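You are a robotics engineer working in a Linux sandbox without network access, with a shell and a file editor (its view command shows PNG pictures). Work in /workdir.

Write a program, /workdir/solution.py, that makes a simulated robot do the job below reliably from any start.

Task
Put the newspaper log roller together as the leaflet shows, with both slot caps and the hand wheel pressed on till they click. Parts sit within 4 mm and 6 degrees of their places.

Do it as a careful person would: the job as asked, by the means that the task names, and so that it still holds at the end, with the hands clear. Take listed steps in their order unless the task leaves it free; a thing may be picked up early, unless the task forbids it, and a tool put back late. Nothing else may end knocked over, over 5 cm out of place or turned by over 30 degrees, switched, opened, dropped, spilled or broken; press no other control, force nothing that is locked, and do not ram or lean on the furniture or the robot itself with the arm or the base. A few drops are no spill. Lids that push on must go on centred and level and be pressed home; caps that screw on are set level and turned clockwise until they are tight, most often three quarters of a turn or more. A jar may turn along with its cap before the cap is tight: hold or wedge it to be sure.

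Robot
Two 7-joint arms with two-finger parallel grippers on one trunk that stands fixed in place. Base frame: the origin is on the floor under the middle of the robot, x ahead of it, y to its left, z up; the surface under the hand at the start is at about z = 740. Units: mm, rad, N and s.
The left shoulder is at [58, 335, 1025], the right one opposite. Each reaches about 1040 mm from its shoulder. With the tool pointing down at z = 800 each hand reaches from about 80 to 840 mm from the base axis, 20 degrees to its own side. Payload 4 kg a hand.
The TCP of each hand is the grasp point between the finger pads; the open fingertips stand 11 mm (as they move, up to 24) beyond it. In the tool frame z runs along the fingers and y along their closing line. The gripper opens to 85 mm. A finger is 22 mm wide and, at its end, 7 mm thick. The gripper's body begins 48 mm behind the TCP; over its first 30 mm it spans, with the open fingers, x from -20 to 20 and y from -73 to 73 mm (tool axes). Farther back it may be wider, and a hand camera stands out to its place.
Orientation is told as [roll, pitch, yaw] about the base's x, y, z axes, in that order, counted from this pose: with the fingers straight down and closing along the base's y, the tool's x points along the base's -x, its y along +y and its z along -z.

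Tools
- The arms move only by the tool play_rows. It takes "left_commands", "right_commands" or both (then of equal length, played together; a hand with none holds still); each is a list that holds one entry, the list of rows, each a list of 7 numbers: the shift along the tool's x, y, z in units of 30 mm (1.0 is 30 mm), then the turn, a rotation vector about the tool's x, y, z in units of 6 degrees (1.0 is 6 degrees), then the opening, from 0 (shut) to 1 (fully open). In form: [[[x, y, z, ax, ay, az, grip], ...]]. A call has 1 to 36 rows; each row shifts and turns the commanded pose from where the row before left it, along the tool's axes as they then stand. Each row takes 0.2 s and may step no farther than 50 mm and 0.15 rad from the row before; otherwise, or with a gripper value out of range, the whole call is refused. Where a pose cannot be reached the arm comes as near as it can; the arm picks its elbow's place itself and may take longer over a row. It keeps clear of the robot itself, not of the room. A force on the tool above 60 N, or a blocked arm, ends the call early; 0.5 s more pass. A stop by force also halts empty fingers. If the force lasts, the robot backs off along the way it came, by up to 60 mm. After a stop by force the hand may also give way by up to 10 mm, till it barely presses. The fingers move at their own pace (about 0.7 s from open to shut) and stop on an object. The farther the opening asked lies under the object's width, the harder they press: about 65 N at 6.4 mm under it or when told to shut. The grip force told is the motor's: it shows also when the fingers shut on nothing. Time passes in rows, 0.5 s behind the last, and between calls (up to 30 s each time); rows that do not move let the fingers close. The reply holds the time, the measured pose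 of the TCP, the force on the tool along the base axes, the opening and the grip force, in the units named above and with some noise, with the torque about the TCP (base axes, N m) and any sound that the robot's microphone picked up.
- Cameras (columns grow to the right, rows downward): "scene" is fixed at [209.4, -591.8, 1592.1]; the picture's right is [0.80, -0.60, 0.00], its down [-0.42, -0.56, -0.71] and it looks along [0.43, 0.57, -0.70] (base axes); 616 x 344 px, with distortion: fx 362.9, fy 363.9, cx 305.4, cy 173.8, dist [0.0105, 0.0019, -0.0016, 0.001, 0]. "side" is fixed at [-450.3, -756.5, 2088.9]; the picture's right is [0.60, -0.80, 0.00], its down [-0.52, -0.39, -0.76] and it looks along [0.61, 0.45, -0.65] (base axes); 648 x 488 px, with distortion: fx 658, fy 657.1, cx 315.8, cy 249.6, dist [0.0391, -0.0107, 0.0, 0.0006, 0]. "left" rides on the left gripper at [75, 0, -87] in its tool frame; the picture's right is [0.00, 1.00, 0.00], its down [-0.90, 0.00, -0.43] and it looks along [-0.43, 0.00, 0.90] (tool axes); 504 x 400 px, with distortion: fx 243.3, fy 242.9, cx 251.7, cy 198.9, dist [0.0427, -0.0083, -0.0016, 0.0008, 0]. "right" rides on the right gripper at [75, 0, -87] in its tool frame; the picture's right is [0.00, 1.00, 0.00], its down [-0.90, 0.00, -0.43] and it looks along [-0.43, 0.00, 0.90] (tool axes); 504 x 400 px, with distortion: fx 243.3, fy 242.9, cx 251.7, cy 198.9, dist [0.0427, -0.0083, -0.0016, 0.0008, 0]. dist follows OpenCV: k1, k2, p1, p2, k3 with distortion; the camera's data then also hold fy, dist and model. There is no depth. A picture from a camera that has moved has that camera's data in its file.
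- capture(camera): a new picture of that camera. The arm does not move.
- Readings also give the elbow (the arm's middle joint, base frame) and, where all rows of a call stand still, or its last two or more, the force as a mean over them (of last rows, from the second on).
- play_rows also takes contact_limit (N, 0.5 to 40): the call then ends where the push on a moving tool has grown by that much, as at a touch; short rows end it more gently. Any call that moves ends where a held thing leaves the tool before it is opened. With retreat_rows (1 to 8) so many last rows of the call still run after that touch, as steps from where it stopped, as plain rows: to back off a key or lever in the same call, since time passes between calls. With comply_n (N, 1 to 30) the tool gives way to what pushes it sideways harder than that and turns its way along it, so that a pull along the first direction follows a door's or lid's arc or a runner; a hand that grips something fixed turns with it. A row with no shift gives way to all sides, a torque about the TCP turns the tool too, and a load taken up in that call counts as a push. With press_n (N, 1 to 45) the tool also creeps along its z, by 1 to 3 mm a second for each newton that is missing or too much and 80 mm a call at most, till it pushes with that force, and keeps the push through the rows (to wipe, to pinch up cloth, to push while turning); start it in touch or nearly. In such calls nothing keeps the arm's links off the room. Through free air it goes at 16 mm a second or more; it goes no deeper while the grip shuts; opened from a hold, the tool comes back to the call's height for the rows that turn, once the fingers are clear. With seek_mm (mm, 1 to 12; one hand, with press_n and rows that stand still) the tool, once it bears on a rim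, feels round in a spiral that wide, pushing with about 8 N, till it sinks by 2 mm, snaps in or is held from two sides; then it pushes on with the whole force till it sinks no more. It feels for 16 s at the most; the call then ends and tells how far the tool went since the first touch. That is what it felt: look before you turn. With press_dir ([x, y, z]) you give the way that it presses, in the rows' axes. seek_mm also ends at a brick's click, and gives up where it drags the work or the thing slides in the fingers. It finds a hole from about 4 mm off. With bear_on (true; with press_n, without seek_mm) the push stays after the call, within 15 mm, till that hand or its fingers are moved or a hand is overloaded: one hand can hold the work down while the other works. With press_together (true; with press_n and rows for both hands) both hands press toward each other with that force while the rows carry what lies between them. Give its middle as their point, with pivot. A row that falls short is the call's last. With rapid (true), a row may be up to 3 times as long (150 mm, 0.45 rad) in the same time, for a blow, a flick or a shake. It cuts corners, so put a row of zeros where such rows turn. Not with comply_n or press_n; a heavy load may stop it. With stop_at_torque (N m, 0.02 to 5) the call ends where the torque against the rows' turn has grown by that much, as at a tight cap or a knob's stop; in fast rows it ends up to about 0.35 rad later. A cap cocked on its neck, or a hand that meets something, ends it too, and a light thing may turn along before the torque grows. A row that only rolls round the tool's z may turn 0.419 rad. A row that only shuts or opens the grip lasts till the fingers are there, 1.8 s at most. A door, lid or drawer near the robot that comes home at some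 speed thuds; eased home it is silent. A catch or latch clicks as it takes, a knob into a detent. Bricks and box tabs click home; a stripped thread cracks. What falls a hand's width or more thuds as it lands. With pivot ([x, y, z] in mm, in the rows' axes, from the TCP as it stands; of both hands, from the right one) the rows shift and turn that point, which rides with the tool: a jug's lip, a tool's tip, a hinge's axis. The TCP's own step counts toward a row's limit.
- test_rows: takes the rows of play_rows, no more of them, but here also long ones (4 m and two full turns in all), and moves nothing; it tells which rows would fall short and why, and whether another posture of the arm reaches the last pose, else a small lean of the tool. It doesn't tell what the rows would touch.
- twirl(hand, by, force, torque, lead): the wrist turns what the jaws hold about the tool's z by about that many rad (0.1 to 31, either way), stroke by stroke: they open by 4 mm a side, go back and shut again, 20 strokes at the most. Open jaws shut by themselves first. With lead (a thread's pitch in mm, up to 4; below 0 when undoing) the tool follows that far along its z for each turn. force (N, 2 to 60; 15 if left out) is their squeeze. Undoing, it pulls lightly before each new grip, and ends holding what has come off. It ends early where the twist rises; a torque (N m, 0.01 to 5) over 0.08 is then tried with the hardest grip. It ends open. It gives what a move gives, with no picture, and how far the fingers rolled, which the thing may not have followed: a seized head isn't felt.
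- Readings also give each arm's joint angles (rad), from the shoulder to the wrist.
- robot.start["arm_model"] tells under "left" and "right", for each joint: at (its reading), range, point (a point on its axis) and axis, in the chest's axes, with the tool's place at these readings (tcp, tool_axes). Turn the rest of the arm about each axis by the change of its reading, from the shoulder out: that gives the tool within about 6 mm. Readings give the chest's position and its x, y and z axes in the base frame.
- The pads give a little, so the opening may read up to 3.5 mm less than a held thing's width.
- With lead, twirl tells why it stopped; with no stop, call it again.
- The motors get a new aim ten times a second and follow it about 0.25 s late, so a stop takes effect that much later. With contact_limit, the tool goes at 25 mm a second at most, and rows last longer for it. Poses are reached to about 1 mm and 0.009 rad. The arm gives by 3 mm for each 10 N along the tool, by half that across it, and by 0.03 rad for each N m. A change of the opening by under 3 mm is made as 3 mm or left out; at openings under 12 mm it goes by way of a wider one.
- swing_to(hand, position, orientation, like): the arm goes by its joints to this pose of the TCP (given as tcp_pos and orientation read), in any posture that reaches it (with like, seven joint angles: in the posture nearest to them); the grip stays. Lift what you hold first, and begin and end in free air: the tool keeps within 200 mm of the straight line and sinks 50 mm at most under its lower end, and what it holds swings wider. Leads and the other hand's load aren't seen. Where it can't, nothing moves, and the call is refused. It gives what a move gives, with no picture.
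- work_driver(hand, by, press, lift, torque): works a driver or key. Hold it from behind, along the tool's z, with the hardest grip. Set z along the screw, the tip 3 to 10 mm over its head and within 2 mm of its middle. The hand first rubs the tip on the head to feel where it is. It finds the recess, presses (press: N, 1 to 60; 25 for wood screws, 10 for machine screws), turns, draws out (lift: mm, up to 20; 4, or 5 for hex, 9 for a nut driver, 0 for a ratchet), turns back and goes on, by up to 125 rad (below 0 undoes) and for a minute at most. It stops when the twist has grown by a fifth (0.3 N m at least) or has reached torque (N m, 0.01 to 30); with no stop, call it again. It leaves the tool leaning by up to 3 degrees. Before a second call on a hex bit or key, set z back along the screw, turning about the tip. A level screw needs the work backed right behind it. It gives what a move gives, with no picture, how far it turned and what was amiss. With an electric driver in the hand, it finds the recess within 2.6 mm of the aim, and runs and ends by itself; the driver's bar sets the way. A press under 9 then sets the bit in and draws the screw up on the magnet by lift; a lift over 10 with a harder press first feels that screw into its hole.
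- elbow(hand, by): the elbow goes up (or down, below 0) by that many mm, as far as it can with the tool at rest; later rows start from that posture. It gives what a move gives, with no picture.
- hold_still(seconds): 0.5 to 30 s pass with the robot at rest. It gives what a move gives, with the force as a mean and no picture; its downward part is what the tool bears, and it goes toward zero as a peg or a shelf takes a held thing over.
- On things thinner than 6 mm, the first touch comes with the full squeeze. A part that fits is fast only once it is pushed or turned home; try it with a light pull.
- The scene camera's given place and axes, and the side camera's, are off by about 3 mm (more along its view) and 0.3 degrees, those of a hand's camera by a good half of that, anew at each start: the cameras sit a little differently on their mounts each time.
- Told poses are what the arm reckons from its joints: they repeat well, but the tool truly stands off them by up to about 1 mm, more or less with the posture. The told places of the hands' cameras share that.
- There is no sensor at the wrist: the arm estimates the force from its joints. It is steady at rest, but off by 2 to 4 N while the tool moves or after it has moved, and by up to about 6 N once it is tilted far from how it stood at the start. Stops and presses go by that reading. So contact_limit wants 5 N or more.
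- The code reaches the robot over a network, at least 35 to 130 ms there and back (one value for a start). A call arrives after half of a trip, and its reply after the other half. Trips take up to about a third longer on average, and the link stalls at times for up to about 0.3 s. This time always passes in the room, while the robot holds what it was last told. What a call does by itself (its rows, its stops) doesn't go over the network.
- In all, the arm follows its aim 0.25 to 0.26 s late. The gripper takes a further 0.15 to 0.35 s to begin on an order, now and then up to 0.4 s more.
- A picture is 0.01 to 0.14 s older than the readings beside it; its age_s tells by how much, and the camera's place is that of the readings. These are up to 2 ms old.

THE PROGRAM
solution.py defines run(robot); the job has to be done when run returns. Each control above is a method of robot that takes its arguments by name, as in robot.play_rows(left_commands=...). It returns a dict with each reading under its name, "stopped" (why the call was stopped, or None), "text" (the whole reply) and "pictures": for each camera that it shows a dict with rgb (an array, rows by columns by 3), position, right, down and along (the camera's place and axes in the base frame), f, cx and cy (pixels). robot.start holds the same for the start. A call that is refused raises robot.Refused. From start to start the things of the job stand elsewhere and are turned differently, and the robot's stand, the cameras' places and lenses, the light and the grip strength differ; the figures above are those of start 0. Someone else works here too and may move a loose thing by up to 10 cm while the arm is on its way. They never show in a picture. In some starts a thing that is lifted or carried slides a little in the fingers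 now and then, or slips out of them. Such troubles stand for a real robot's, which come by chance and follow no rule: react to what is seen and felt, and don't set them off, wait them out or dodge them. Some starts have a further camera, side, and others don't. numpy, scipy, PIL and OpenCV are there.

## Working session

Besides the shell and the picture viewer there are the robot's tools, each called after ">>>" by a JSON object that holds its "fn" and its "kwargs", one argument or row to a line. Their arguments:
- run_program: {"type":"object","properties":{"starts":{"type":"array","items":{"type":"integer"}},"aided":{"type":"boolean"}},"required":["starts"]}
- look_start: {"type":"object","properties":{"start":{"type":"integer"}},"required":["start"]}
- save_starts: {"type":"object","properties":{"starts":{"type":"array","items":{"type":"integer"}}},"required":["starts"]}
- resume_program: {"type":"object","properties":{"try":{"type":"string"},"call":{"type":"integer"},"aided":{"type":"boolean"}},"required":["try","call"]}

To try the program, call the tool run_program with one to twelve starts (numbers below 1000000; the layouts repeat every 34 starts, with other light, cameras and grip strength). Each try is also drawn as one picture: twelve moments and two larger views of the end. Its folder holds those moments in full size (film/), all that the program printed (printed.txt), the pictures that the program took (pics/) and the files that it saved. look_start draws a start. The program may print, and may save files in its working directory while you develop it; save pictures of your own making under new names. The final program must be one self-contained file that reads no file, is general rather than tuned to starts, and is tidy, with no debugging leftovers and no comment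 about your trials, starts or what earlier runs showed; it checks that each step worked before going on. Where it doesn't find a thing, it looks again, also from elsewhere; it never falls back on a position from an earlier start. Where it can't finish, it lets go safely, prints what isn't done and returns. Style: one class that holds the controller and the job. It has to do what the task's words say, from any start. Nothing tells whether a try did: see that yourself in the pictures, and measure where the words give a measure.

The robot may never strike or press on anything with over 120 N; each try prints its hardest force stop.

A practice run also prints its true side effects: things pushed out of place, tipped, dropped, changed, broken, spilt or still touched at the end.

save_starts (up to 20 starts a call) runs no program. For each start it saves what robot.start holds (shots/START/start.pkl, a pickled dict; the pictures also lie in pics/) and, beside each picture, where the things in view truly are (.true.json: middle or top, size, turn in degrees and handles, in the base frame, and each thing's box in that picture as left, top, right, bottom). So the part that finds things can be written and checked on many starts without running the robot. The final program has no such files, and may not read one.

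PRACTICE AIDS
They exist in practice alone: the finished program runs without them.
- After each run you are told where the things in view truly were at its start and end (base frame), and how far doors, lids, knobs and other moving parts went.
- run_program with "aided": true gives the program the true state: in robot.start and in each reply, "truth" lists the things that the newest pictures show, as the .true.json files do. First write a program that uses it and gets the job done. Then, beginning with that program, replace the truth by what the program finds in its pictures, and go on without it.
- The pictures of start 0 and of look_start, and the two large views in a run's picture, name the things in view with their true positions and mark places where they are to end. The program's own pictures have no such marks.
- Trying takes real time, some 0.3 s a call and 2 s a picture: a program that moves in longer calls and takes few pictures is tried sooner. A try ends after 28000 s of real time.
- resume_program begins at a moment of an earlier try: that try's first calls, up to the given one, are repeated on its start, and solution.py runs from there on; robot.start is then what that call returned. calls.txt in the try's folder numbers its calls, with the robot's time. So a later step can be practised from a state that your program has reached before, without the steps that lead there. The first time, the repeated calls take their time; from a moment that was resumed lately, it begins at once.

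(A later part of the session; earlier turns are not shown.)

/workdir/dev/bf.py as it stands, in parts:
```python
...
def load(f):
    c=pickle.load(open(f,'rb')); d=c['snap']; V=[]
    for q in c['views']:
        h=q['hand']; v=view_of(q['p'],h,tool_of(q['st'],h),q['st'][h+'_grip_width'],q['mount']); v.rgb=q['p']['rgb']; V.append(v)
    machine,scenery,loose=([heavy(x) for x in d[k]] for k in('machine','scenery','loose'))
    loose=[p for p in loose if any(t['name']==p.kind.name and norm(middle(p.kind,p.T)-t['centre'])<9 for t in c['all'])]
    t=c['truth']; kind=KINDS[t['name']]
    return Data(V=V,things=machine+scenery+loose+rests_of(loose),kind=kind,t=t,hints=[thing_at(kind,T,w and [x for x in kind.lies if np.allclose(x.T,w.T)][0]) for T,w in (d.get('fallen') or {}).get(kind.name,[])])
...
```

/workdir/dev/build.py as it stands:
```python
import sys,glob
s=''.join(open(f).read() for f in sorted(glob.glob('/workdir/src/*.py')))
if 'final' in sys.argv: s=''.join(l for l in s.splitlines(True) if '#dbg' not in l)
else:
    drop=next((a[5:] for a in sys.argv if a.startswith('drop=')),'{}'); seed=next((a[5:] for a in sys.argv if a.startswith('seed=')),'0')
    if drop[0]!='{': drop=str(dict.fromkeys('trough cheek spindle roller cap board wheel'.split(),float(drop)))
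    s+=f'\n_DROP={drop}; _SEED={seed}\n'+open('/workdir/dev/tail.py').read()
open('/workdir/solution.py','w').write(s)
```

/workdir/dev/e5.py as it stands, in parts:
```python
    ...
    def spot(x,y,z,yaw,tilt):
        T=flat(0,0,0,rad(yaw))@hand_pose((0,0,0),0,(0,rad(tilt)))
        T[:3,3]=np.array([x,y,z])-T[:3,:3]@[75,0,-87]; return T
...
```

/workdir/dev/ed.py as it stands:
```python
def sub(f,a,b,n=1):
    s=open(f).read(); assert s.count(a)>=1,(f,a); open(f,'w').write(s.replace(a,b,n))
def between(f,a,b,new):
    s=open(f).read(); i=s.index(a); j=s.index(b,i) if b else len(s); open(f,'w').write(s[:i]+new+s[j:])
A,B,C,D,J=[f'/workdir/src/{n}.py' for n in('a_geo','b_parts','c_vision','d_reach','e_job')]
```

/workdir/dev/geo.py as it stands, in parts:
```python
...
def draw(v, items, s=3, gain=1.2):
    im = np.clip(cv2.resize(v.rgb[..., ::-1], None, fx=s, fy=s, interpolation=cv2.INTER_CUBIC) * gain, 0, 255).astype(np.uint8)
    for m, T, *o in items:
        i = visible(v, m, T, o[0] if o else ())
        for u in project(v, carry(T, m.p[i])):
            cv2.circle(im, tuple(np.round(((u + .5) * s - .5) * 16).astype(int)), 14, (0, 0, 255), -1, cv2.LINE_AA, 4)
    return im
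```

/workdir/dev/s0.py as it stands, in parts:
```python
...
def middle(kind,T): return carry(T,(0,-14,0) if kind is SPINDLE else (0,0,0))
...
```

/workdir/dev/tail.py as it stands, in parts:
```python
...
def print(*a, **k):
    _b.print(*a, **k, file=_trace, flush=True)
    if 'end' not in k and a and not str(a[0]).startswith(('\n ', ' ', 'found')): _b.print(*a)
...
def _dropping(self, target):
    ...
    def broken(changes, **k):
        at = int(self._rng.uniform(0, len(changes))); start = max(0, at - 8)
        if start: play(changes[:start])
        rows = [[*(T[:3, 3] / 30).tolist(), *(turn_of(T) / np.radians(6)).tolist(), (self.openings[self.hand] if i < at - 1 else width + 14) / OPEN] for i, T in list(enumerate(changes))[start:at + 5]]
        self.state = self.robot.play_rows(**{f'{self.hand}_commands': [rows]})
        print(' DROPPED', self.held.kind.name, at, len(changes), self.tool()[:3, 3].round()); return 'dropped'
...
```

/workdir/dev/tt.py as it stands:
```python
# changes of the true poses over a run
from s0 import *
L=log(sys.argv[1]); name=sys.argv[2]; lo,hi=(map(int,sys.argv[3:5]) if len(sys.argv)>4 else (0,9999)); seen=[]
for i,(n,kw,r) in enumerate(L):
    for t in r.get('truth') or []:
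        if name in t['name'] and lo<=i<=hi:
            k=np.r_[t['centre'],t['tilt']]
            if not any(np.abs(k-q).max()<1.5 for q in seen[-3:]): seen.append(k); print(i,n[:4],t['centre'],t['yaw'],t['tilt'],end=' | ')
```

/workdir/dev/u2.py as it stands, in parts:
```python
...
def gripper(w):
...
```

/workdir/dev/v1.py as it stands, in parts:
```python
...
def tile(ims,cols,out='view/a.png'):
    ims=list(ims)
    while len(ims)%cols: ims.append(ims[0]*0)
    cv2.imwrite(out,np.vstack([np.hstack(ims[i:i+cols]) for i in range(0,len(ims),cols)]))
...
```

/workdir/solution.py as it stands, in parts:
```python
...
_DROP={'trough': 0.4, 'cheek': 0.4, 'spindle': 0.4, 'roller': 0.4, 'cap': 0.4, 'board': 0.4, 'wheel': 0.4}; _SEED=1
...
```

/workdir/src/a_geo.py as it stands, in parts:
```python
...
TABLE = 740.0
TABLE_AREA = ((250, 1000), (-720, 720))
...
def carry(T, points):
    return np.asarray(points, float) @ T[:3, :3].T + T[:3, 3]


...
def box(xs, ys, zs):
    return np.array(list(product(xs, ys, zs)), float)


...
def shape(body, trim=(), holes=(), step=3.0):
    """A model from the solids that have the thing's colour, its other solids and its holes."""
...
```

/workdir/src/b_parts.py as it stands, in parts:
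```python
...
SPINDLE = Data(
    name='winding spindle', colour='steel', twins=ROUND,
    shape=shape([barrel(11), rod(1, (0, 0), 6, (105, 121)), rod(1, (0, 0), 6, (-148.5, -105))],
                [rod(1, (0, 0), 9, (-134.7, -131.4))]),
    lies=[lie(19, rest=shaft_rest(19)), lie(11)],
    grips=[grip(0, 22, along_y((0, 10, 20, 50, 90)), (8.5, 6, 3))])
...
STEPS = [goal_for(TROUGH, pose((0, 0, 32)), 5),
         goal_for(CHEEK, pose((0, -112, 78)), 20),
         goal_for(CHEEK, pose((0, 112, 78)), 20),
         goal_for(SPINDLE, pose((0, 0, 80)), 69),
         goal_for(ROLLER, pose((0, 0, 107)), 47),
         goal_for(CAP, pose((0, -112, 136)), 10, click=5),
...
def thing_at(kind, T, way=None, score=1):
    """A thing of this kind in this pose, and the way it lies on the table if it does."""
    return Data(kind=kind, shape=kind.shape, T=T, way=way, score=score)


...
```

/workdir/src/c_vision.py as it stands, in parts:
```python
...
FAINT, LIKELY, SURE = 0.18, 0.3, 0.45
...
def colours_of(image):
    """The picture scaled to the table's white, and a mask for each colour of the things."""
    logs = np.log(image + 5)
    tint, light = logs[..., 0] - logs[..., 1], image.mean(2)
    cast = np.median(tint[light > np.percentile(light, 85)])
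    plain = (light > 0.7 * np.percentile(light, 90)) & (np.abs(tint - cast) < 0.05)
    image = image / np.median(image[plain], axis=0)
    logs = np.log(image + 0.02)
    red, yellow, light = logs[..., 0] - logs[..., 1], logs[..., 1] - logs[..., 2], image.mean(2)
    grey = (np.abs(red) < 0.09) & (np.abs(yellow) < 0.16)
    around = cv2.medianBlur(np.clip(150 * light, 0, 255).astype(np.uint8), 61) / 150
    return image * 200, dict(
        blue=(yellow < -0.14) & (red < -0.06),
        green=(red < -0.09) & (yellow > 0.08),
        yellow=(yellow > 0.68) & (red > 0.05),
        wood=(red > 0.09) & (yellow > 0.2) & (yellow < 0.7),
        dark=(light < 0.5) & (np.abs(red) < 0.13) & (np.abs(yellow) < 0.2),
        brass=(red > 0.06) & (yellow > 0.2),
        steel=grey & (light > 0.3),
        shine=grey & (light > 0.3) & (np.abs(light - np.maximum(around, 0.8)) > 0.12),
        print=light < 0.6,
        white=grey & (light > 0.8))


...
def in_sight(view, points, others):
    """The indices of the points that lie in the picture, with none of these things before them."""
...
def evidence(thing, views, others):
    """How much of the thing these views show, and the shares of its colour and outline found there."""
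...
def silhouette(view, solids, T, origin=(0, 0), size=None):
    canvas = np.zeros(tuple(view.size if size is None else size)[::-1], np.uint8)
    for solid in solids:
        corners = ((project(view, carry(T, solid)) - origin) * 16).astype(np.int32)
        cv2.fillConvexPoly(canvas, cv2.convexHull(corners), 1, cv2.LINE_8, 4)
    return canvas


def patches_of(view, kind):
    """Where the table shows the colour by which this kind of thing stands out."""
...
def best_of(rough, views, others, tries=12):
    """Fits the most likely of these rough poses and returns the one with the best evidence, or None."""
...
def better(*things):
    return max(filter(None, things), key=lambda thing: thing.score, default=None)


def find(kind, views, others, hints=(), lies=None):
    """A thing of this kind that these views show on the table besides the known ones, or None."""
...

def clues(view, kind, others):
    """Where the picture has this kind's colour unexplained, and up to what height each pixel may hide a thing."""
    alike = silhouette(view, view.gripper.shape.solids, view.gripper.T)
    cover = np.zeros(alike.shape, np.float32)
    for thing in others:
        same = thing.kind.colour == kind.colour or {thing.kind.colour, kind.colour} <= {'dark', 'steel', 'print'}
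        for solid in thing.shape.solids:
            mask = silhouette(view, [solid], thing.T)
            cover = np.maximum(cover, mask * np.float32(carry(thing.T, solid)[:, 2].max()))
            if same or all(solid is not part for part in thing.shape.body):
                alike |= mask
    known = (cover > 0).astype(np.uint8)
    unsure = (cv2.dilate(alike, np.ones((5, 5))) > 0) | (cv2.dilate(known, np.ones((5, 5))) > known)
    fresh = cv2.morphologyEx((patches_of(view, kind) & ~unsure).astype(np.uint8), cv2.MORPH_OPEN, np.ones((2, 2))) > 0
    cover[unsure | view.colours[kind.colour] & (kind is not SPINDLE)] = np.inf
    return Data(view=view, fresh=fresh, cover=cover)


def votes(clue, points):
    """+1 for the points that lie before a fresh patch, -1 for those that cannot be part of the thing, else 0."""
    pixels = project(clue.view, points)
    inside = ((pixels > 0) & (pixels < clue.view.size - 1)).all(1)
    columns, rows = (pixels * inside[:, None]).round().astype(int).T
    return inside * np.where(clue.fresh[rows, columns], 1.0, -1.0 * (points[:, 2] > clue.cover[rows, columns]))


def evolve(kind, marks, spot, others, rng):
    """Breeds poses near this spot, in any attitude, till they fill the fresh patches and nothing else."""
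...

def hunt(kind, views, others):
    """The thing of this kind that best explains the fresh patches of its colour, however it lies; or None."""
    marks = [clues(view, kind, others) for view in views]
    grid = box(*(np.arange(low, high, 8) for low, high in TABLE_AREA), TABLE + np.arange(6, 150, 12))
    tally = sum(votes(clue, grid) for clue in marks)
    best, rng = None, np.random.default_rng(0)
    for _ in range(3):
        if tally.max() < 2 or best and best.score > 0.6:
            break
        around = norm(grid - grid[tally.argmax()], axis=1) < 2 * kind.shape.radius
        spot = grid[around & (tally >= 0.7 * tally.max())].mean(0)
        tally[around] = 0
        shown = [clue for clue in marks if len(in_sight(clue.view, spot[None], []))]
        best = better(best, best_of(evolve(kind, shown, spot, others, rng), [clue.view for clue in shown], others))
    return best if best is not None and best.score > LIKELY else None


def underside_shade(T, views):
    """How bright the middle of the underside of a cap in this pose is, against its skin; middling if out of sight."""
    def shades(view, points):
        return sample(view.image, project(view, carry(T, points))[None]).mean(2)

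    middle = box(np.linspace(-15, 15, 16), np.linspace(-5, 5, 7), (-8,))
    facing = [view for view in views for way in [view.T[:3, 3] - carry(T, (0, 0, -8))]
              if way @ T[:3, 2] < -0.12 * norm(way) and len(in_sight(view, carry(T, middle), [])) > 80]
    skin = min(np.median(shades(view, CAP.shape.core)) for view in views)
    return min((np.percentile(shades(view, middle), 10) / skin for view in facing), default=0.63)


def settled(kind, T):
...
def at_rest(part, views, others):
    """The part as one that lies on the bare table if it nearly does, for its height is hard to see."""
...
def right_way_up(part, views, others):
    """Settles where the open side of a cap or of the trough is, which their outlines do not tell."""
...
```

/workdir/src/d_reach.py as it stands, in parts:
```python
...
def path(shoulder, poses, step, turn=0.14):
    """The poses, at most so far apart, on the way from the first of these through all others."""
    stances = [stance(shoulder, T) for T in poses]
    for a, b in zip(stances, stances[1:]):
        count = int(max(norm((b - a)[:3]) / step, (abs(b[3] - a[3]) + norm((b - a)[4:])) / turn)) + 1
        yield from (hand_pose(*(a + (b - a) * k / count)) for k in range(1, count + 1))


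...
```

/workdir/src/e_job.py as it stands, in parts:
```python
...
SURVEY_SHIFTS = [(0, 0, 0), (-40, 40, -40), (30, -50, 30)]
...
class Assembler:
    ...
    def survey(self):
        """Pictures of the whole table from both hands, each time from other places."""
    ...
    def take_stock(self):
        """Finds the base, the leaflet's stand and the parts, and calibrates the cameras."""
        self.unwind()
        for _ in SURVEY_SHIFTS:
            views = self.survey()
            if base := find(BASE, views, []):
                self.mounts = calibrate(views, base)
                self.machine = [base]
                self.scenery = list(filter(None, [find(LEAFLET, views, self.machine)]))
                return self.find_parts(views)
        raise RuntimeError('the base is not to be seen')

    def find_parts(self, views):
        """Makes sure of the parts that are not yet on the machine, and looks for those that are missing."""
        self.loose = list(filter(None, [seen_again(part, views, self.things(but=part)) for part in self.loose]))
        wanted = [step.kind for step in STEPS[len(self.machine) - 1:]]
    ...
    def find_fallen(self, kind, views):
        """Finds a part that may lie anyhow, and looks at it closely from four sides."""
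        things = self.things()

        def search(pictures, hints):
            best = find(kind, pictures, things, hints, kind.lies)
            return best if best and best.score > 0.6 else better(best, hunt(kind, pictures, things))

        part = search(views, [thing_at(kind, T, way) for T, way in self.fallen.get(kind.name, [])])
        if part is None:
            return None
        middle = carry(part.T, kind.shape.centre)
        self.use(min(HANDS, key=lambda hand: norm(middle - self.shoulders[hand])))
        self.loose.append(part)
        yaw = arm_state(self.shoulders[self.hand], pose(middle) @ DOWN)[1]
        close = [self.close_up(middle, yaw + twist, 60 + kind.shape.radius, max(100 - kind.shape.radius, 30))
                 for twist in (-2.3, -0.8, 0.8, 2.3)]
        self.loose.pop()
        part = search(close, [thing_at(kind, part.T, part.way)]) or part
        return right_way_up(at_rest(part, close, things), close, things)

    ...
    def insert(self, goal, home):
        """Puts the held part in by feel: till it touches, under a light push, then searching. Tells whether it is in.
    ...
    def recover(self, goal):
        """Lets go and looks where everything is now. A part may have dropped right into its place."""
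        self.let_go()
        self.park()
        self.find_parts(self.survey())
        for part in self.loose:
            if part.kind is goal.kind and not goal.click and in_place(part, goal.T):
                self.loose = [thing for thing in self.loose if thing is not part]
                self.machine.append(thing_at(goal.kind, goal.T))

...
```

```bash
cd /workdir && cat > dev/f3.py <<'E'
from bf import *
ims=[]
for a in sys.argv[1:]:
    c=load(glob.glob(f'cases/*{a}*')[0]); kind=c.kind; print(a,c.t['centre'],c.t['yaw'],c.t['tilt'])
    marks=[clues(v,kind,c.things) for v in c.V]; rng=np.random.default_rng(0); spot=np.array(c.t['centre'])+(5,5,-5)
    shown=[k for k in marks if len(in_sight(k.view,spot[None],[]))]
    for _ in range(3):
        g=evolve(kind,shown,spot,c.things,rng); print('  evolved',middle(kind,g[0].T)-c.t['centre'],g[0].T[:3,1].round(2),g[0].T[:3,2].round(2),end=''); g0=thing_at(kind,g[0].T)
        b=best_of(g,[k.view for k in shown],c.things); e=evidence(b,c.V,c.things); print('  fitted',middle(kind,b.T)-c.t['centre'],b.T[:3,2].round(2),'%.2f col %.2f edge %.2f seen %.1f'%(b.score,e.colour,e.edges,e.seen))
    row=[]
    for k in sorted(shown,key=lambda k:-len(in_sight(k.view,carry(b.T,kind.shape.core),c.things)))[:2]:
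        v=k.view; row.append(draw(v,[b],s=2,others=c.things,at=spot,size=75)); v.rgb=np.where(k.fresh[...,None],np.uint8([255,0,255]),v.rgb); row.append(draw(v,[g0],s=2,others=c.things,at=spot,size=75))
    ims+=row
tile(ims,4)
E
python3 dev/f3.py 46_1_cheek 46_2_cheek 42_4_roller
```

```text
46_1_cheek [727.0, 375.0, 815.0] -109.0 14
  evolved [ 1.2 -1.   7.8] [ 0.2  1.  -0. ] [ 0.2 -0.   1. ]  fitted [1.  1.1 0.4] [ 0.2 -0.1  1. ] 0.66 col 0.95 edge 0.91 seen 1.8
  evolved [-2.1  2.3  6.4] [ 0.3  1.  -0.1] [0.1 0.  1. ]  fitted [-1.   4.1  6.9] [ 0.1 -0.   1. ] 0.26 col 0.96 edge 0.37 seen 1.9
  evolved [ 1.6 -0.8  7.9] [ 0.2  1.  -0. ] [ 0.2 -0.   1. ]  fitted [1.1 1.  1.1] [ 0.2 -0.1  1. ] 0.63 col 0.96 edge 0.85 seen 1.8
46_2_cheek [667.0, 137.0, 781.0] -104.0 72
  evolved [ 2.3 -0.5 29.1] [0.1 0.7 0.7] [-0.1 -0.7  0.7]  fitted [ 2.9 -0.7 27.9] [-0.1 -0.7  0.7] 0.28 col 0.86 edge 0.42 seen 6.0
  evolved [-0.1 -3.4 23.4] [-0.1  0.7  0.8] [-0.2 -0.8  0.6]  fitted [ 0.8 -3.4 20.5] [-0.2 -0.8  0.6] 0.27 col 0.87 edge 0.39 seen 6.0
  evolved [ 1.7 -1.4 29.3] [0.1 0.7 0.7] [-0.1 -0.7  0.7]  fitted [ 2.3 -1.  27.6] [-0.1 -0.7  0.7] 0.28 col 0.87 edge 0.41 seen 6.0
42_4_roller [664.0, 75.0, 833.0] -72.0 125
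  evolved [ 0.9  2.5 -0.3] [ 0.3  0.8 -0.6] [0.5 0.4 0.8]  fitted [ 0.5  0.4 -0.2] [0.4 0.5 0.8] 0.67 col 1.00 edge 0.83 seen 4.0
  evolved [1.5 2.6 1.5] [ 0.2  0.8 -0.6] [0.6 0.4 0.7]  fitted [ 0.5  0.5 -0.2] [0.6 0.3 0.7] 0.67 col 1.00 edge 0.82 seen 4.0
  evolved [-0.4 -0.   4.2] [ 0.3  0.8 -0.6] [0.8 0.1 0.6]  fitted [-0. -1.  2.] [0.8 0.2 0.6] 0.60 col 1.00 edge 0.75 seen 4.0
```

View /workdir/view/a.png

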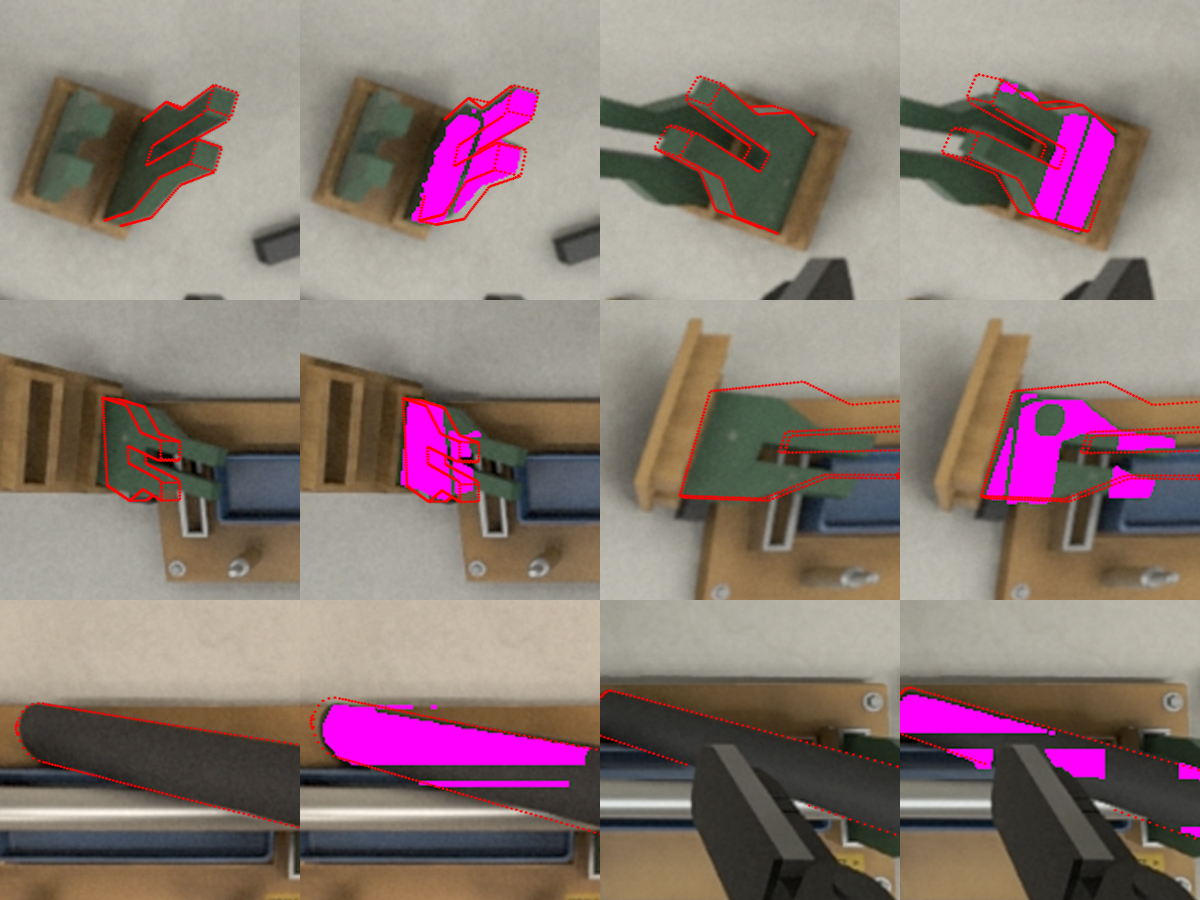

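```bash
cd /workdir && cat > /tmp/m.py <<'E'
import sys; sys.path.insert(0,'dev')
from bf import *
ims=[]
for a,ks in (('40_5_spindle',(2,3,8)),('39_2_spindle',(0,1,3))):
  c=load(glob.glob(f'cases/*{a}*')[0]); print(c.t)
  for k in ks:
    v=c.V[k]; image=v.image/200; light=image.mean(2); grey=v.colours['steel']
    table=np.float32(grey&(light>.55)); around=cv2.blur(light*table,(31,31))/(cv2.blur(table,(31,31))+1e-3)
    m1=grey&(np.abs(light-around)>.1)
    m2=grey&(cv2.morphologyEx(light,cv2.MORPH_GRADIENT,np.ones((5,5)))>.14)
    rgb=v.rgb; old=v.colours['shine']
    for m in (old,m1,m2):
        v.colours['shine']=m; f=clues(v,SPINDLE,c.things).fresh
        ims.append(cv2.resize(np.where(f[...,None],np.uint8([255,0,255]),rgb)[:330,:,::-1],None,fx=.55,fy=.55,interpolation=cv2.INTER_AREA))
tile(ims,6)
E
ls cases | grep spindle | xargs; python3 /tmp/m.py
```

```text
023_start31_1_spindle.pkl 024_start22_1_spindle.pkl 025_start21_4_spindle.pkl 025_start22_2_spindle.pkl 027_start39_2_spindle.pkl 027_start40_3_spindle.pkl 027_start40_4_spindle.pkl 027_start40_5_spindle.pkl
{'name': 'winding spindle', 'centre': [570.0, -44.0, 783.0], 'size': [22.0, 22.0, 270.0], 'yaw': 25.0, 'tilt': 74, 'foot_top_z': [732.0, 835.0]}
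{'name': 'winding spindle', 'centre': [655.0, -143.0, 759.0], 'size': [22.0, 22.0, 270.0], 'yaw': 69.0, 'tilt': 88, 'foot_top_z': [742.0, 776.0]}
```

View /workdir/view/a.png

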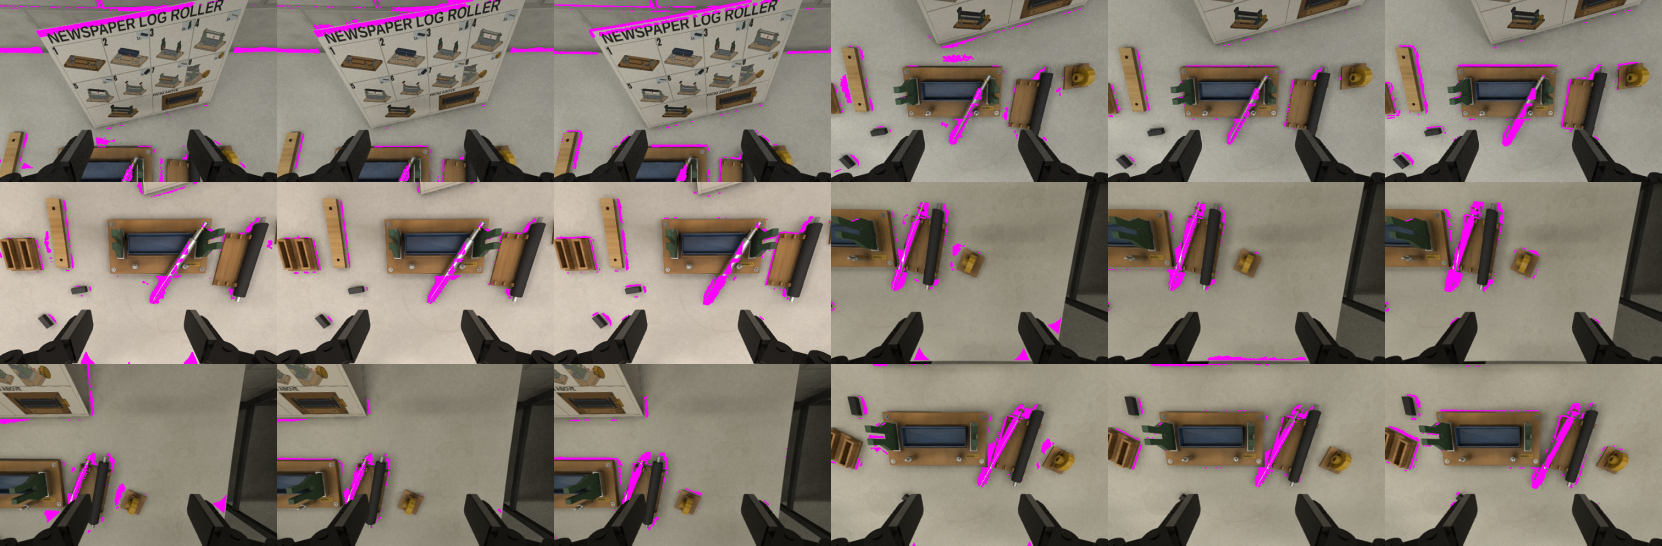

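```bash
cd /workdir && python3 - <<'E'
import sys; sys.path.insert(0,'dev')
from ed import *
sub(C,"""    around = cv2.medianBlur(np.clip(150 * light, 0, 255).astype(np.uint8), 61) / 150
""","""    table = np.float32(grey & (light > 0.55))
    around = cv2.blur(light * table, (31, 31)) / (cv2.blur(table, (31, 31)) + 1e-3)
""")
sub(C,"(np.abs(light - np.maximum(around, 0.8)) > 0.12)","(np.abs(light - around) > 0.1)")
between(C,"def clues(","def votes(",'''def clues(view, kind, others):
    """Where the picture has this kind's colour unexplained, and up to what height each pixel may hide a thing."""
    alike, dull = silhouette(view, view.gripper.shape.solids, view.gripper.T), {'dark', 'steel', 'print'}
    cover = np.zeros(alike.shape, np.float32)
    for thing in others:
        for rank, solid in enumerate(thing.shape.solids):
            mask = silhouette(view, [solid], thing.T)
            cover = np.maximum(cover, mask * np.float32(carry(thing.T, solid)[:, 2].max()))
            colour = thing.kind.colour if rank < len(thing.shape.body) else 'steel'
            if colour == kind.colour or {colour, kind.colour} <= dull:
                alike |= mask
    known, own = (cover > 0).astype(np.uint8), view.colours[kind.colour]
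    unsure = (cv2.dilate(alike, np.ones((5, 5))) > 0) | (cv2.dilate(known, np.ones((5, 5))) > known)
    fresh = (patches_of(view, kind) | own & (known > 0)) & ~unsure
    cover[unsure | own & (kind is not SPINDLE)] = np.inf
    return Data(view=view, cover=cover, fresh=cv2.morphologyEx(np.uint8(fresh), cv2.MORPH_OPEN, np.ones((2, 2))) > 0)


''')
between(C,"def hunt(","def underside_shade(",'''def hunt(kind, views, others):
    """The thing of this kind that best explains the fresh patches of its colour, however it lies; or None."""
    marks = [clues(view, kind, others) for view in views]
    grid = box(*(np.arange(low, high, 8) for low, high in TABLE_AREA), TABLE + np.arange(6, 150, 12))
    tally = sum(votes(clue, grid) for clue in marks)
    best, rng = None, np.random.default_rng(0)
    for attempt in range(12):
        if best and attempt % 3:
            spot = carry(best.T, kind.shape.centre)
        elif tally.max() >= 2:
            around = norm(grid - grid[tally.argmax()], axis=1) < 2 * kind.shape.radius
            spot = grid[around & (tally >= 0.7 * tally.max())].mean(0)
            tally[around] = 0
        else:
            break
        shown = [clue for clue in marks if len(in_sight(clue.view, spot[None], []))]
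        best = better(best, best_of(evolve(kind, shown, spot, others, rng), [clue.view for clue in shown], others))
        if best and best.score > 0.62 - 0.03 * attempt:
            break
    return best if best and best.score > FAINT else None


def search(kind, views, others, hints):
    """A thing of this kind that lies in any way, on the table or on other things; or None."""
    best = find(kind, views, others, hints, kind.lies)
    return best if best and best.score > 0.6 else better(best, hunt(kind, views, others))


''')
sub(J,'''
        def search(pictures, hints):
            best = find(kind, pictures, things, hints, kind.lies)
            return best if best and best.score > 0.6 else better(best, hunt(kind, pictures, things))

        part = search(views, [''','''        part = search(kind, views, things, [''')
sub(J,"part = search(close, [thing_at","part = search(kind, close, things, [thing_at")
E
export OMP_NUM_THREADS=1 OPENBLAS_NUM_THREADS=1; time python3 dev/bf.py
```

```text
027_start39_4_cap [587.0, -70.0, 758.0] t27 err 10 score 0.70 cpu 2.4
027_start40_3_spindle [570.0, -44.0, 783.0] t74 err 13 score 0.47 cpu 9.7
027_start40_5_spindle [570.0, -44.0, 783.0] t74 err 18 score 0.45 cpu 9.6
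027_start42_3_roller [673.0, 85.0, 826.0] t121 err 7 score 0.55 cpu 3.3
027_start46_2_cap [649.0, 163.0, 748.0] t0 err 409 score 0.23 cpu 9.6
027_start46_2_cheek [667.0, 137.0, 781.0] t72 err 14 score 0.35 cpu 7.2
027_start46_3_cap [649.0, 163.0, 748.0] t0 err 403 score 0.35 cpu 7.7
027_start46_3_cheek [667.0, 137.0, 781.0] t72 err 17 score 0.31 cpu 8.3
027_start46_4_cap [649.0, 163.0, 748.0] t0 err 403 score 0.22 cpu 7.9
027_start46_4_cheek [667.0, 137.0, 781.0] t72 err 6 score 0.40 cpu 5.4
79 ok 71 cpu 2.9
real	2m5.079s
user	3m54.648s
sys	0m11.410s
```

```bash
cd /workdir && python3 - <<'E'
import sys; sys.path.insert(0,'dev')
from ed import *
sub(J,"""                return self.find_parts(views)
        raise RuntimeError('the base is not to be seen')

    def find_parts(self, views):
        \"\"\"Makes sure of the parts that are not yet on the machine, and looks for those that are missing.\"\"\"
""","""                return self.account_for_parts(views)
        raise RuntimeError('the base is not to be seen')

    def account_for_parts(self, views):
        \"\"\"Finds the parts in these views, and looks again as long as one is missing: it might be in the way.\"\"\"
        self.find_parts(views)
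        for _ in SURVEY_SHIFTS[1:]:
            if len(self.machine) + len(self.loose) <= len(STEPS):
                self.find_parts(self.survey())

    def find_parts(self, views):
        \"\"\"Makes sure of the parts that are not yet on the machine, and looks for those that are missing.\"\"\"
""")
sub(J,"        self.find_parts(self.survey())\n        for part in self.loose:","        self.account_for_parts(self.survey())\n        for part in self.loose:")
sub(J,"""        part = search(kind, close, things, [thing_at(kind, part.T, part.way)]) or part
        return right_way_up(at_rest(part, close, things), close, things)
""","""        for found in (search(kind, close, things, [thing_at(kind, part.T, part.way)]), part):
            if found and found.score > LIKELY:
                return right_way_up(at_rest(found, close, things), close, things)
        return None
""")
sub('dev/tail.py',"self._rng.uniform(0, len(changes))","self._rng.uniform(_DROP.get('late', 0), _DROP.get('early', 1)) * len(changes)")
E
sed -n '/def find_fallen/,/def remeasure/p' src/e_job.py; python3 dev/build.py drop="{'cheek':.6,'spindle':1,'roller':1,'board':.7,'late':.55}" seed=2
```

```text
    def find_fallen(self, kind, views):
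        """Finds a part that may lie anyhow, and looks at it closely from four sides."""
        things = self.things()
        part = search(kind, views, things, [thing_at(kind, T, way) for T, way in self.fallen.get(kind.name, [])])
        if part is None:
            return None
        middle = carry(part.T, kind.shape.centre)
        self.use(min(HANDS, key=lambda hand: norm(middle - self.shoulders[hand])))
        self.loose.append(part)
        yaw = arm_state(self.shoulders[self.hand], pose(middle) @ DOWN)[1]
        close = [self.close_up(middle, yaw + twist, 60 + kind.shape.radius, max(100 - kind.shape.radius, 30))
                 for twist in (-2.3, -0.8, 0.8, 2.3)]
        self.loose.pop()
        for found in (search(kind, close, things, [thing_at(kind, part.T, part.way)]), part):
            if found and found.score > LIKELY:
                return right_way_up(at_rest(found, close, things), close, things)
        return None

    def remeasure(self, part, views):
```

>>> {"fn": "run_program", "kwargs": {
  "starts": [47,48,50,52,53,54],
  "aided": true
}}

```text
start 47: the program ran to its end; ended at 1175 s after 587 calls; force stops 0; side effects: none; picture: runs/028_start47/film.png
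truly, at the start (base frame, mm): side cheek middle [703.0, 381.0, 808.0], turned -82.0 degrees; side cheek middle [710.0, 330.0, 808.0], turned -82.0 degrees; water trough middle [686.0, 192.0, 754.0], turned -14.0 degrees; feed board middle [810.0, 360.0, 746.0], turned -81.0 degrees; winding spindle middle [647.0, -260.0, 759.0], turned -104.0 degrees; pressure roller middle [621.0, -311.0, 764.0], turned -104.0 degrees; slot cap middle [541.0, 63.0, 748.0], turned 36.0 degrees; slot cap middle [548.0, 349.0, 748.0], turned 112.0 degrees; hand wheel middle [630.0, -445.0, 772.0], turned 1.0 degrees; shaft rest middle [628.0, -284.0, 752.0], turned -104.0 degrees; wheel rest middle [630.0, -452.0, 749.0], turned -89.0 degrees; cheek holder middle [706.0, 355.0, 753.0], turned -82.0 degrees
truly, at the end (base frame, mm): side cheek middle [690.0, 62.0, 818.0], turned -90.0 degrees; side cheek middle [690.0, -162.0, 818.0], turned -90.0 degrees; water trough middle [690.0, -50.0, 772.0], turned -90.0 degrees; feed board middle [630.0, -50.0, 809.0], turned -90.0 degrees; winding spindle middle [690.0, -64.0, 820.0], turned 0.0 degrees; pressure roller middle [690.0, -50.0, 846.0], turned 0.0 degrees; slot cap middle [690.0, -162.0, 876.0], turned -90.0 degrees; slot cap middle [690.0, 63.0, 876.0], turned 90.0 degrees; hand wheel middle [690.0, -201.0, 820.0], turned 0.0 degrees; wheel rest middle [630.0, -452.0, 749.0], turned -89.0 degrees
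the side cheek has left the fingers; looking again
the side cheek has left the fingers; looking again
the winding spindle has left the fingers; looking again
the winding spindle does not sit right; looking again
the winding spindle is no longer where it was; looking again
the pressure roller has left the fingers; looking again
the feed board has left the fingers; looking again
The log roller is put together.
cpu 92.4 calls 588 pictures 169

start 48: the program ran to its end; ended at 2290 s after 1102 calls; force stops 0; side effects: none; picture: runs/028_start48/film.png
truly, at the start (base frame, mm): side cheek middle [811.0, 423.0, 808.0], turned -84.0 degrees; side cheek middle [816.0, 372.0, 808.0], turned -84.0 degrees; water trough middle [575.0, 223.0, 754.0], turned 179.0 degrees; feed board middle [510.0, 507.0, 746.0], turned -8.0 degrees; winding spindle middle [615.0, -220.0, 759.0], turned -102.0 degrees; pressure roller middle [591.0, -272.0, 764.0], turned -102.0 degrees; slot cap middle [758.0, 160.0, 748.0], turned 142.0 degrees; slot cap middle [616.0, 351.0, 748.0], turned 11.0 degrees; hand wheel middle [617.0, -416.0, 772.0], turned -10.0 degrees; shaft rest middle [597.0, -244.0, 752.0], turned -102.0 degrees; wheel rest middle [616.0, -423.0, 749.0], turned -100.0 degrees
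truly, at the end (base frame, mm): side cheek middle [640.0, 112.0, 818.0], turned -90.0 degrees; side cheek middle [640.0, -112.0, 818.0], turned 90.0 degrees; water trough middle [640.0, 0.0, 772.0], turned 90.0 degrees; feed board middle [580.0, 0.0, 809.0], turned -90.0 degrees; winding spindle middle [640.0, 13.0, 820.0], turned 180.0 degrees; pressure roller middle [640.0, 1.0, 846.0], turned -180.0 degrees; slot cap middle [640.0, -112.0, 876.0], turned 90.0 degrees; slot cap middle [640.0, 112.0, 876.0], turned 90.0 degrees; hand wheel middle [646.0, -184.0, 756.0], turned 153.0 degrees; wheel rest middle [616.0, -423.0, 749.0], turned -100.0 degrees
the side cheek has left the fingers; looking again
the side cheek has left the fingers; looking again
the winding spindle has left the fingers; looking again
the winding spindle does not sit right; looking again
the pressure roller has left the fingers; looking again
the feed board has left the fingers; looking again
the feed board is no longer where it was; looking again
the hand wheel does not sit right; looking again
there is no way to take the hand wheel up; looking again
the hand wheel does not sit right; looking again
the hand wheel does not sit right; looking again
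the hand wheel does not sit right; looking again
there is no way to take the hand wheel up; looking again
there is no way to take the hand wheel up; looking again
there is no way to take the hand wheel up; looking again
there is no way to take the hand wheel up; looking again
there is no way to take the hand wheel up; looking again
Stopped: the hand wheel could not be fitted. Not done: fitting the hand wheel.
cpu 262.9 calls 1103 pictures 335

start 50: the program ran to its end; ended at 3036 s after 1527 calls; force stops 0; side effects: none; picture: runs/028_start50/film.png
truly, at the start (base frame, mm): side cheek middle [560.0, 458.0, 808.0], turned -60.0 degrees; side cheek middle [586.0, 413.0, 808.0], turned -60.0 degrees; water trough middle [649.0, 205.0, 754.0], turned -5.0 degrees; feed board middle [412.0, 218.0, 746.0], turned 102.0 degrees; winding spindle middle [691.0, -246.0, 759.0], turned -90.0 degrees; pressure roller middle [678.0, -302.0, 764.0], turned -90.0 degrees; slot cap middle [640.0, 293.0, 748.0], turned -69.0 degrees; slot cap middle [797.0, 101.0, 748.0], turned -167.0 degrees; hand wheel middle [627.0, -394.0, 772.0], turned -3.0 degrees; shaft rest middle [678.0, -274.0, 752.0], turned -90.0 degrees; cheek holder middle [573.0, 435.0, 753.0], turned -60.0 degrees; wheel rest middle [627.0, -401.0, 749.0], turned -93.0 degrees
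truly, at the end (base frame, mm): 
the side cheek has left the fingers; looking again
the side cheek has left the fingers; looking again
the side cheek does not go in; looking again
the side cheek has left the fingers; looking again
the winding spindle has left the fingers; looking again
the winding spindle is no longer where it was; looking again
the winding spindle is no longer where it was; looking again
the winding spindle is no longer where it was; looking again
there is no way to take the winding spindle up; looking again
there is no way to take the winding spindle up; looking again
the winding spindle is no longer where it was; looking again
the pressure roller has left the fingers; looking again
the feed board has left the fingers; looking again
the hand wheel does not sit right; looking again
the hand wheel does not sit right; looking again
the hand wheel does not sit right; looking again
the hand wheel does not sit right; looking again
the hand wheel does not sit right; looking again
the hand wheel does not sit right; looking again
the hand wheel does not sit right; looking again
the hand wheel does not sit right; looking again
the hand wheel does not sit right; looking again
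Stopped: the hand wheel could not be fitted. Not done: fitting the hand wheel.
cpu 328.2 calls 1528 pictures 448

start 52: the program ran to its end; ended at 393 s after 232 calls; force stops 0; side effects: none; picture: runs/028_start52/film.png
truly, at the start (base frame, mm): side cheek middle [610.0, 353.0, 808.0], turned -71.0 degrees; side cheek middle [627.0, 304.0, 808.0], turned -71.0 degrees; water trough middle [413.0, -48.0, 754.0], turned 115.0 degrees; feed board middle [429.0, 191.0, 746.0], turned 108.0 degrees; winding spindle middle [652.0, -324.0, 759.0], turned -94.0 degrees; pressure roller middle [635.0, -379.0, 764.0], turned -94.0 degrees; slot cap middle [777.0, 286.0, 748.0], turned -38.0 degrees; slot cap middle [721.0, 102.0, 748.0], turned -81.0 degrees; hand wheel middle [550.0, -469.0, 772.0], turned 36.0 degrees; shaft rest middle [637.0, -351.0, 752.0], turned -94.0 degrees; wheel rest middle [554.0, -475.0, 749.0], turned -54.0 degrees; cheek holder middle [619.0, 328.0, 753.0], turned -71.0 degrees
truly, at the end (base frame, mm): side cheek middle [640.0, 12.0, 818.0], turned -90.0 degrees; side cheek middle [640.0, -213.0, 818.0], turned -90.0 degrees; water trough middle [640.0, -99.0, 772.0], turned 90.0 degrees; feed board middle [429.0, 191.0, 746.0], turned 108.0 degrees; winding spindle middle [637.0, -130.0, 838.0], turned -161.0 degrees; pressure roller middle [635.0, -379.0, 764.0], turned -94.0 degrees; slot cap middle [777.0, 286.0, 748.0], turned -38.0 degrees; slot cap middle [721.0, 102.0, 748.0], turned -81.0 degrees; hand wheel middle [550.0, -469.0, 772.0], turned 36.0 degrees; wheel rest middle [554.0, -475.0, 749.0], turned -54.0 degrees
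the winding spindle has left the fingers; looking again
Stopped: the winding spindle could not be fitted. Not done: fitting the winding spindle, fitting the pressure roller, fitting the slot cap, fitting the slot cap, fitting the feed board, fitting the hand wheel.
cpu 73.1 calls 233 pictures 73

start 53: the program ran to its end; ended at 1364 s after 682 calls; force stops 0; side effects: none; picture: runs/028_start53/film.png
truly, at the start (base frame, mm): side cheek middle [703.0, 413.0, 808.0], turned -84.0 degrees; side cheek middle [708.0, 361.0, 808.0], turned -84.0 degrees; water trough middle [590.0, 185.0, 754.0], turned 29.0 degrees; feed board middle [656.0, 525.0, 746.0], turned 157.0 degrees; winding spindle middle [693.0, -198.0, 759.0], turned -93.0 degrees; pressure roller middle [677.0, -253.0, 764.0], turned -93.0 degrees; slot cap middle [452.0, 348.0, 748.0], turned 64.0 degrees; slot cap middle [758.0, 278.0, 748.0], turned 161.0 degrees; hand wheel middle [805.0, -374.0, 772.0], turned 7.0 degrees; shaft rest middle [678.0, -225.0, 752.0], turned -93.0 degrees; cheek holder middle [705.0, 387.0, 753.0], turned -84.0 degrees
truly, at the end (base frame, mm): side cheek middle [690.0, 112.0, 818.0], turned 90.0 degrees; side cheek middle [690.0, -113.0, 818.0], turned -90.0 degrees; water trough middle [690.0, 0.0, 772.0], turned -90.0 degrees; feed board middle [630.0, 0.0, 809.0], turned 90.0 degrees; winding spindle middle [690.0, -13.0, 820.0], turned 180.0 degrees; pressure roller middle [689.0, -3.0, 847.0], turned 0.0 degrees; slot cap middle [690.0, 112.0, 876.0], turned 90.0 degrees; slot cap middle [690.0, -115.0, 876.0], turned 90.0 degrees; hand wheel middle [689.0, -150.0, 820.0], turned -180.0 degrees
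the water trough is no longer where it was; looking again
the side cheek has left the fingers; looking again
the side cheek has left the fingers; looking again
the winding spindle is no longer where it was; looking again
the winding spindle is no longer where it was; looking again
the winding spindle has left the fingers; looking again
the winding spindle does not sit right; looking again
the winding spindle is no longer where it was; looking again
the pressure roller has left the fingers; looking again
the feed board has left the fingers; looking again
The log roller is put together.
cpu 114.0 calls 683 pictures 206

start 54: the program ran to its end; ended at 1069 s after 557 calls; force stops 0; side effects: none; picture: runs/028_start54/film.png
truly, at the start (base frame, mm): side cheek middle [835.0, 457.0, 808.0], turned -111.0 degrees; side cheek middle [817.0, 408.0, 808.0], turned -111.0 degrees; water trough middle [421.0, 115.0, 754.0], turned 49.0 degrees; feed board middle [455.0, 489.0, 746.0], turned 54.0 degrees; winding spindle middle [588.0, -157.0, 759.0], turned -80.0 degrees; pressure roller middle [585.0, -214.0, 764.0], turned -80.0 degrees; slot cap middle [584.0, 258.0, 748.0], turned -135.0 degrees; slot cap middle [457.0, 248.0, 748.0], turned -178.0 degrees; hand wheel middle [561.0, -352.0, 772.0], turned -23.0 degrees; shaft rest middle [580.0, -187.0, 752.0], turned -80.0 degrees; wheel rest middle [558.0, -358.0, 749.0], turned -113.0 degrees
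truly, at the end (base frame, mm): side cheek middle [640.0, 162.0, 818.0], turned -90.0 degrees; side cheek middle [640.0, -62.0, 818.0], turned -90.0 degrees; water trough middle [639.0, 51.0, 772.0], turned 90.0 degrees; feed board middle [580.0, 50.0, 809.0], turned -90.0 degrees; winding spindle middle [639.0, 36.0, 820.0], turned -180.0 degrees; pressure roller middle [640.0, 49.0, 846.0], turned 0.0 degrees; slot cap middle [640.0, 162.0, 876.0], turned -90.0 degrees; slot cap middle [640.0, -62.0, 876.0], turned 90.0 degrees; hand wheel middle [639.0, -101.0, 820.0], turned 0.0 degrees; wheel rest middle [559.0, -359.0, 749.0], turned -113.0 degrees
the water trough has left the fingers; looking again
the side cheek has left the fingers; looking again
the winding spindle has left the fingers; looking again
the pressure roller has left the fingers; looking again
the slot cap has left the fingers; looking again
the feed board has left the fingers; looking again
The log roller is put together.
cpu 97.5 calls 558 pictures 159
```

```bash
cd /workdir; python3 dev/mkf.py 028; python3 dev/ev.py 028 | cut -c1-230; for s in 48 50; do echo; echo == $s; python3 dev/tt.py runs/028_start$s spindle | cut -c1-900; done; echo; grep -n -i -A7 'spindle right\|spindle left' runs/028_start48/trace.txt | grep -v '^--' | grep -v found | cut -c1-170 | head -50
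```

```text
028_start47 t=1175 worst=1.0 board [0, 0, 0] t180 | seeks 0 pushes 2 troubles 7 
028_start48 t=2290 worst=72.3 spindle [0, 27, 0] t90 roller [0, 1, -1] t90 wheel [6, -33, -64] t180 | seeks 2 pushes 2 troubles 17 STOPPED
028_start50 t=3036 worst=0.0 rough ? cheek ? cheek ? indle ? oller ? t cap ? t cap ? board ? wheel ? | seeks 2 pushes 10 troubles 22 STOPPED
028_start52 t=393 worst=348.6 spindle [-3, -16, 18] t58 roller [-5, -279, -83] t90 cap [81, 314, -128] cap [81, 90, -128] board [-151, 291, -63] wheel [-90, -218, -48] t90 | seeks 0 pushes 1 troubles 1 STOPPED
028_start53 t=1364 worst=3.2 roller [-1, -3, 0] t90 cap [0, -3, 0] t2 wheel [-1, 1, 0] t90 | seeks 3 pushes 3 troubles 10 
028_start54 t=1069 worst=1.4 trough [-1, 1, 0] roller [0, -1, -1] t90 | seeks 1 pushes 1 troubles 6 

== 48
0 star [615.0, -220.0, 759.0] -102.0 90 | 194 play [615.0, -219.0, 783.0] -102.0 90 | 195 play [615.0, -219.0, 864.0] -102.0 90 | 196 play [627.0, -29.0, 836.0] -134.0 59 | 251 play [626.0, -29.0, 860.0] -134.0 59 | 252 play [521.0, 29.0, 866.0] -1.0 91 | 253 play [640.0, 29.0, 921.0] -1.0 91 | 255 play [638.0, 33.0, 899.0] 3.0 87 | 257 play [639.0, 31.0, 894.0] -1.0 92 | 259 play [639.0, 30.0, 896.0] 0.0 90 | 261 play [639.0, 33.0, 901.0] 4.0 86 | 262 play [640.0, 34.0, 875.0] 8.0 80 | 263 play [640.0, 34.0, 865.0] 13.0 73 | 264 play [643.0, 29.0, 838.0] 27.0 58 | 318 play [642.0, 30.0, 863.0] 27.0 58 | 319 play [641.0, 14.0, 922.0] 0.0 90 | 321 play [640.0, 13.0, 901.0] 3.0 88 | 323 play [639.0, 13.0, 896.0] 0.0 90 | 326 play [640.0, 12.0, 820.0] 0.0 90 | 344 play [640.0, 14.0, 820.0] 180.0 90 | 

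== 50
0 star [691.0, -246.0, 759.0] -90.0 90 | 350 play [691.0, -246.0, 784.0] -90.0 90 | 351 play [691.0, -246.0, 811.0] -90.0 90 | 352 play [725.0, -27.0, 781.0] 105.0 105 | 594 play [725.0, -27.0, 806.0] 105.0 105 | 595 play [640.0, 14.0, 919.0] 180.0 90 | 597 play [640.0, 14.0, 897.0] -180.0 90 | 599 play [640.0, 13.0, 898.0] -179.0 92 | 601 play [640.0, 13.0, 895.0] -180.0 90 | 604 play [640.0, 13.0, 820.0] -180.0 90 | 

39:  396 winding spindle right 3.8 22 48 [  0. -20. -15.] [0. 0. 1.] 1 
40-   seen 0.72 0.72 [2.9 0.1]   seen 0.69 0.64 [0.2 0. ] DROPPED winding spindle 11 14 [640. -18. 935.]
41-the winding spindle has left the fingers; looking again
42- TROUBLE 422.9 None None 36.5 197
44-
45:  502 winding spindle left 2.4 22 48 [ 0. 25. 15.] [ 0.   -0.31 -0.95] 1 
46-   seen 0.8 0.8 [13.   0.9]
47:  520 winding spindle left 2.3 22 48 [ 0. 25. 15.] [ 0.   -0.31 -0.95] 1 
48-   seen 0.79 0.79 [1.8 0.9]   seen 0.71 0.74 [1.6 4.8]
49:  531 winding spindle left 2.3 22 48 [ 0. 25. 15.] [ 0.   -0.31 -0.95] 1 
50-   seen 0.84 0.84 [1.9 0.9]   seen 0.71 0.72 [1.6 4.6]
51-   load [ 0.8 -0.1  3.3] [ 0.2 -4.   0.6] 0.65 drift [-1.6  2.2 -0.8]
52-   load [-0.9 -0.5  0.3] [0.2 1.8 0.1] 0.72 drift [-1.6  1.9 -0.6]
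53-   load [ 1.2 -0.2 -0.7] [ 0.1 -0.4  0.1] 0.38 drift [-1.4  1.9 -0.8]
54-   load [ 0.6 -0.1  3.7] [ 0.2 -4.5  0.7] 0.64 drift [-1.6  1.9 -0.7]
55-   inserted True [ 0.9  1.6 49.3] [1.3, -1.3, -3.1] None
56-   pushed [ 1.7  1.8 37.1] [3.2, -0.7, 2.0] None 
64:  653 winding spindle left 1.7 22 48 [  0.  -5. -15.] [ 0.   -0.31  0.95] 1 
65-   seen 0.94 0.94 [12.1  0.5]
66:  662 winding spindle left 1.6 22 48 [  0.  -5. -15.] [ 0.   -0.31  0.95] 1 
67-   seen 0.98 0.98 [0.5 0.8]   seen 0.95 1.0 [2.3 1.9]
68-   load [-0.8  0.8  3.9] [-0.4  2.   0.4] 0.89 drift [-1.1 -2.   0.6]
69-   load [ 1.2  0.8 -0.4] [-0.3  0.2  0.2] 0.94 drift [-1.4 -2.1  0.1]
70-   load [ 1.3  0.6 -0.7] [-0.2 -0.1  0.2] 0.93 drift [-1.3 -2.1  0.2]
71-   inserted True [ 0.4 -0.9  0.4] [0.0, -0.5, -2.9] None
72-   eased [ 0.4 -0.9  0.4] [0.0, -0.5, -2.9]
73-   sits [2.  0.5] [ 0.3 -1.  -1.6] 0.84 0.98
```

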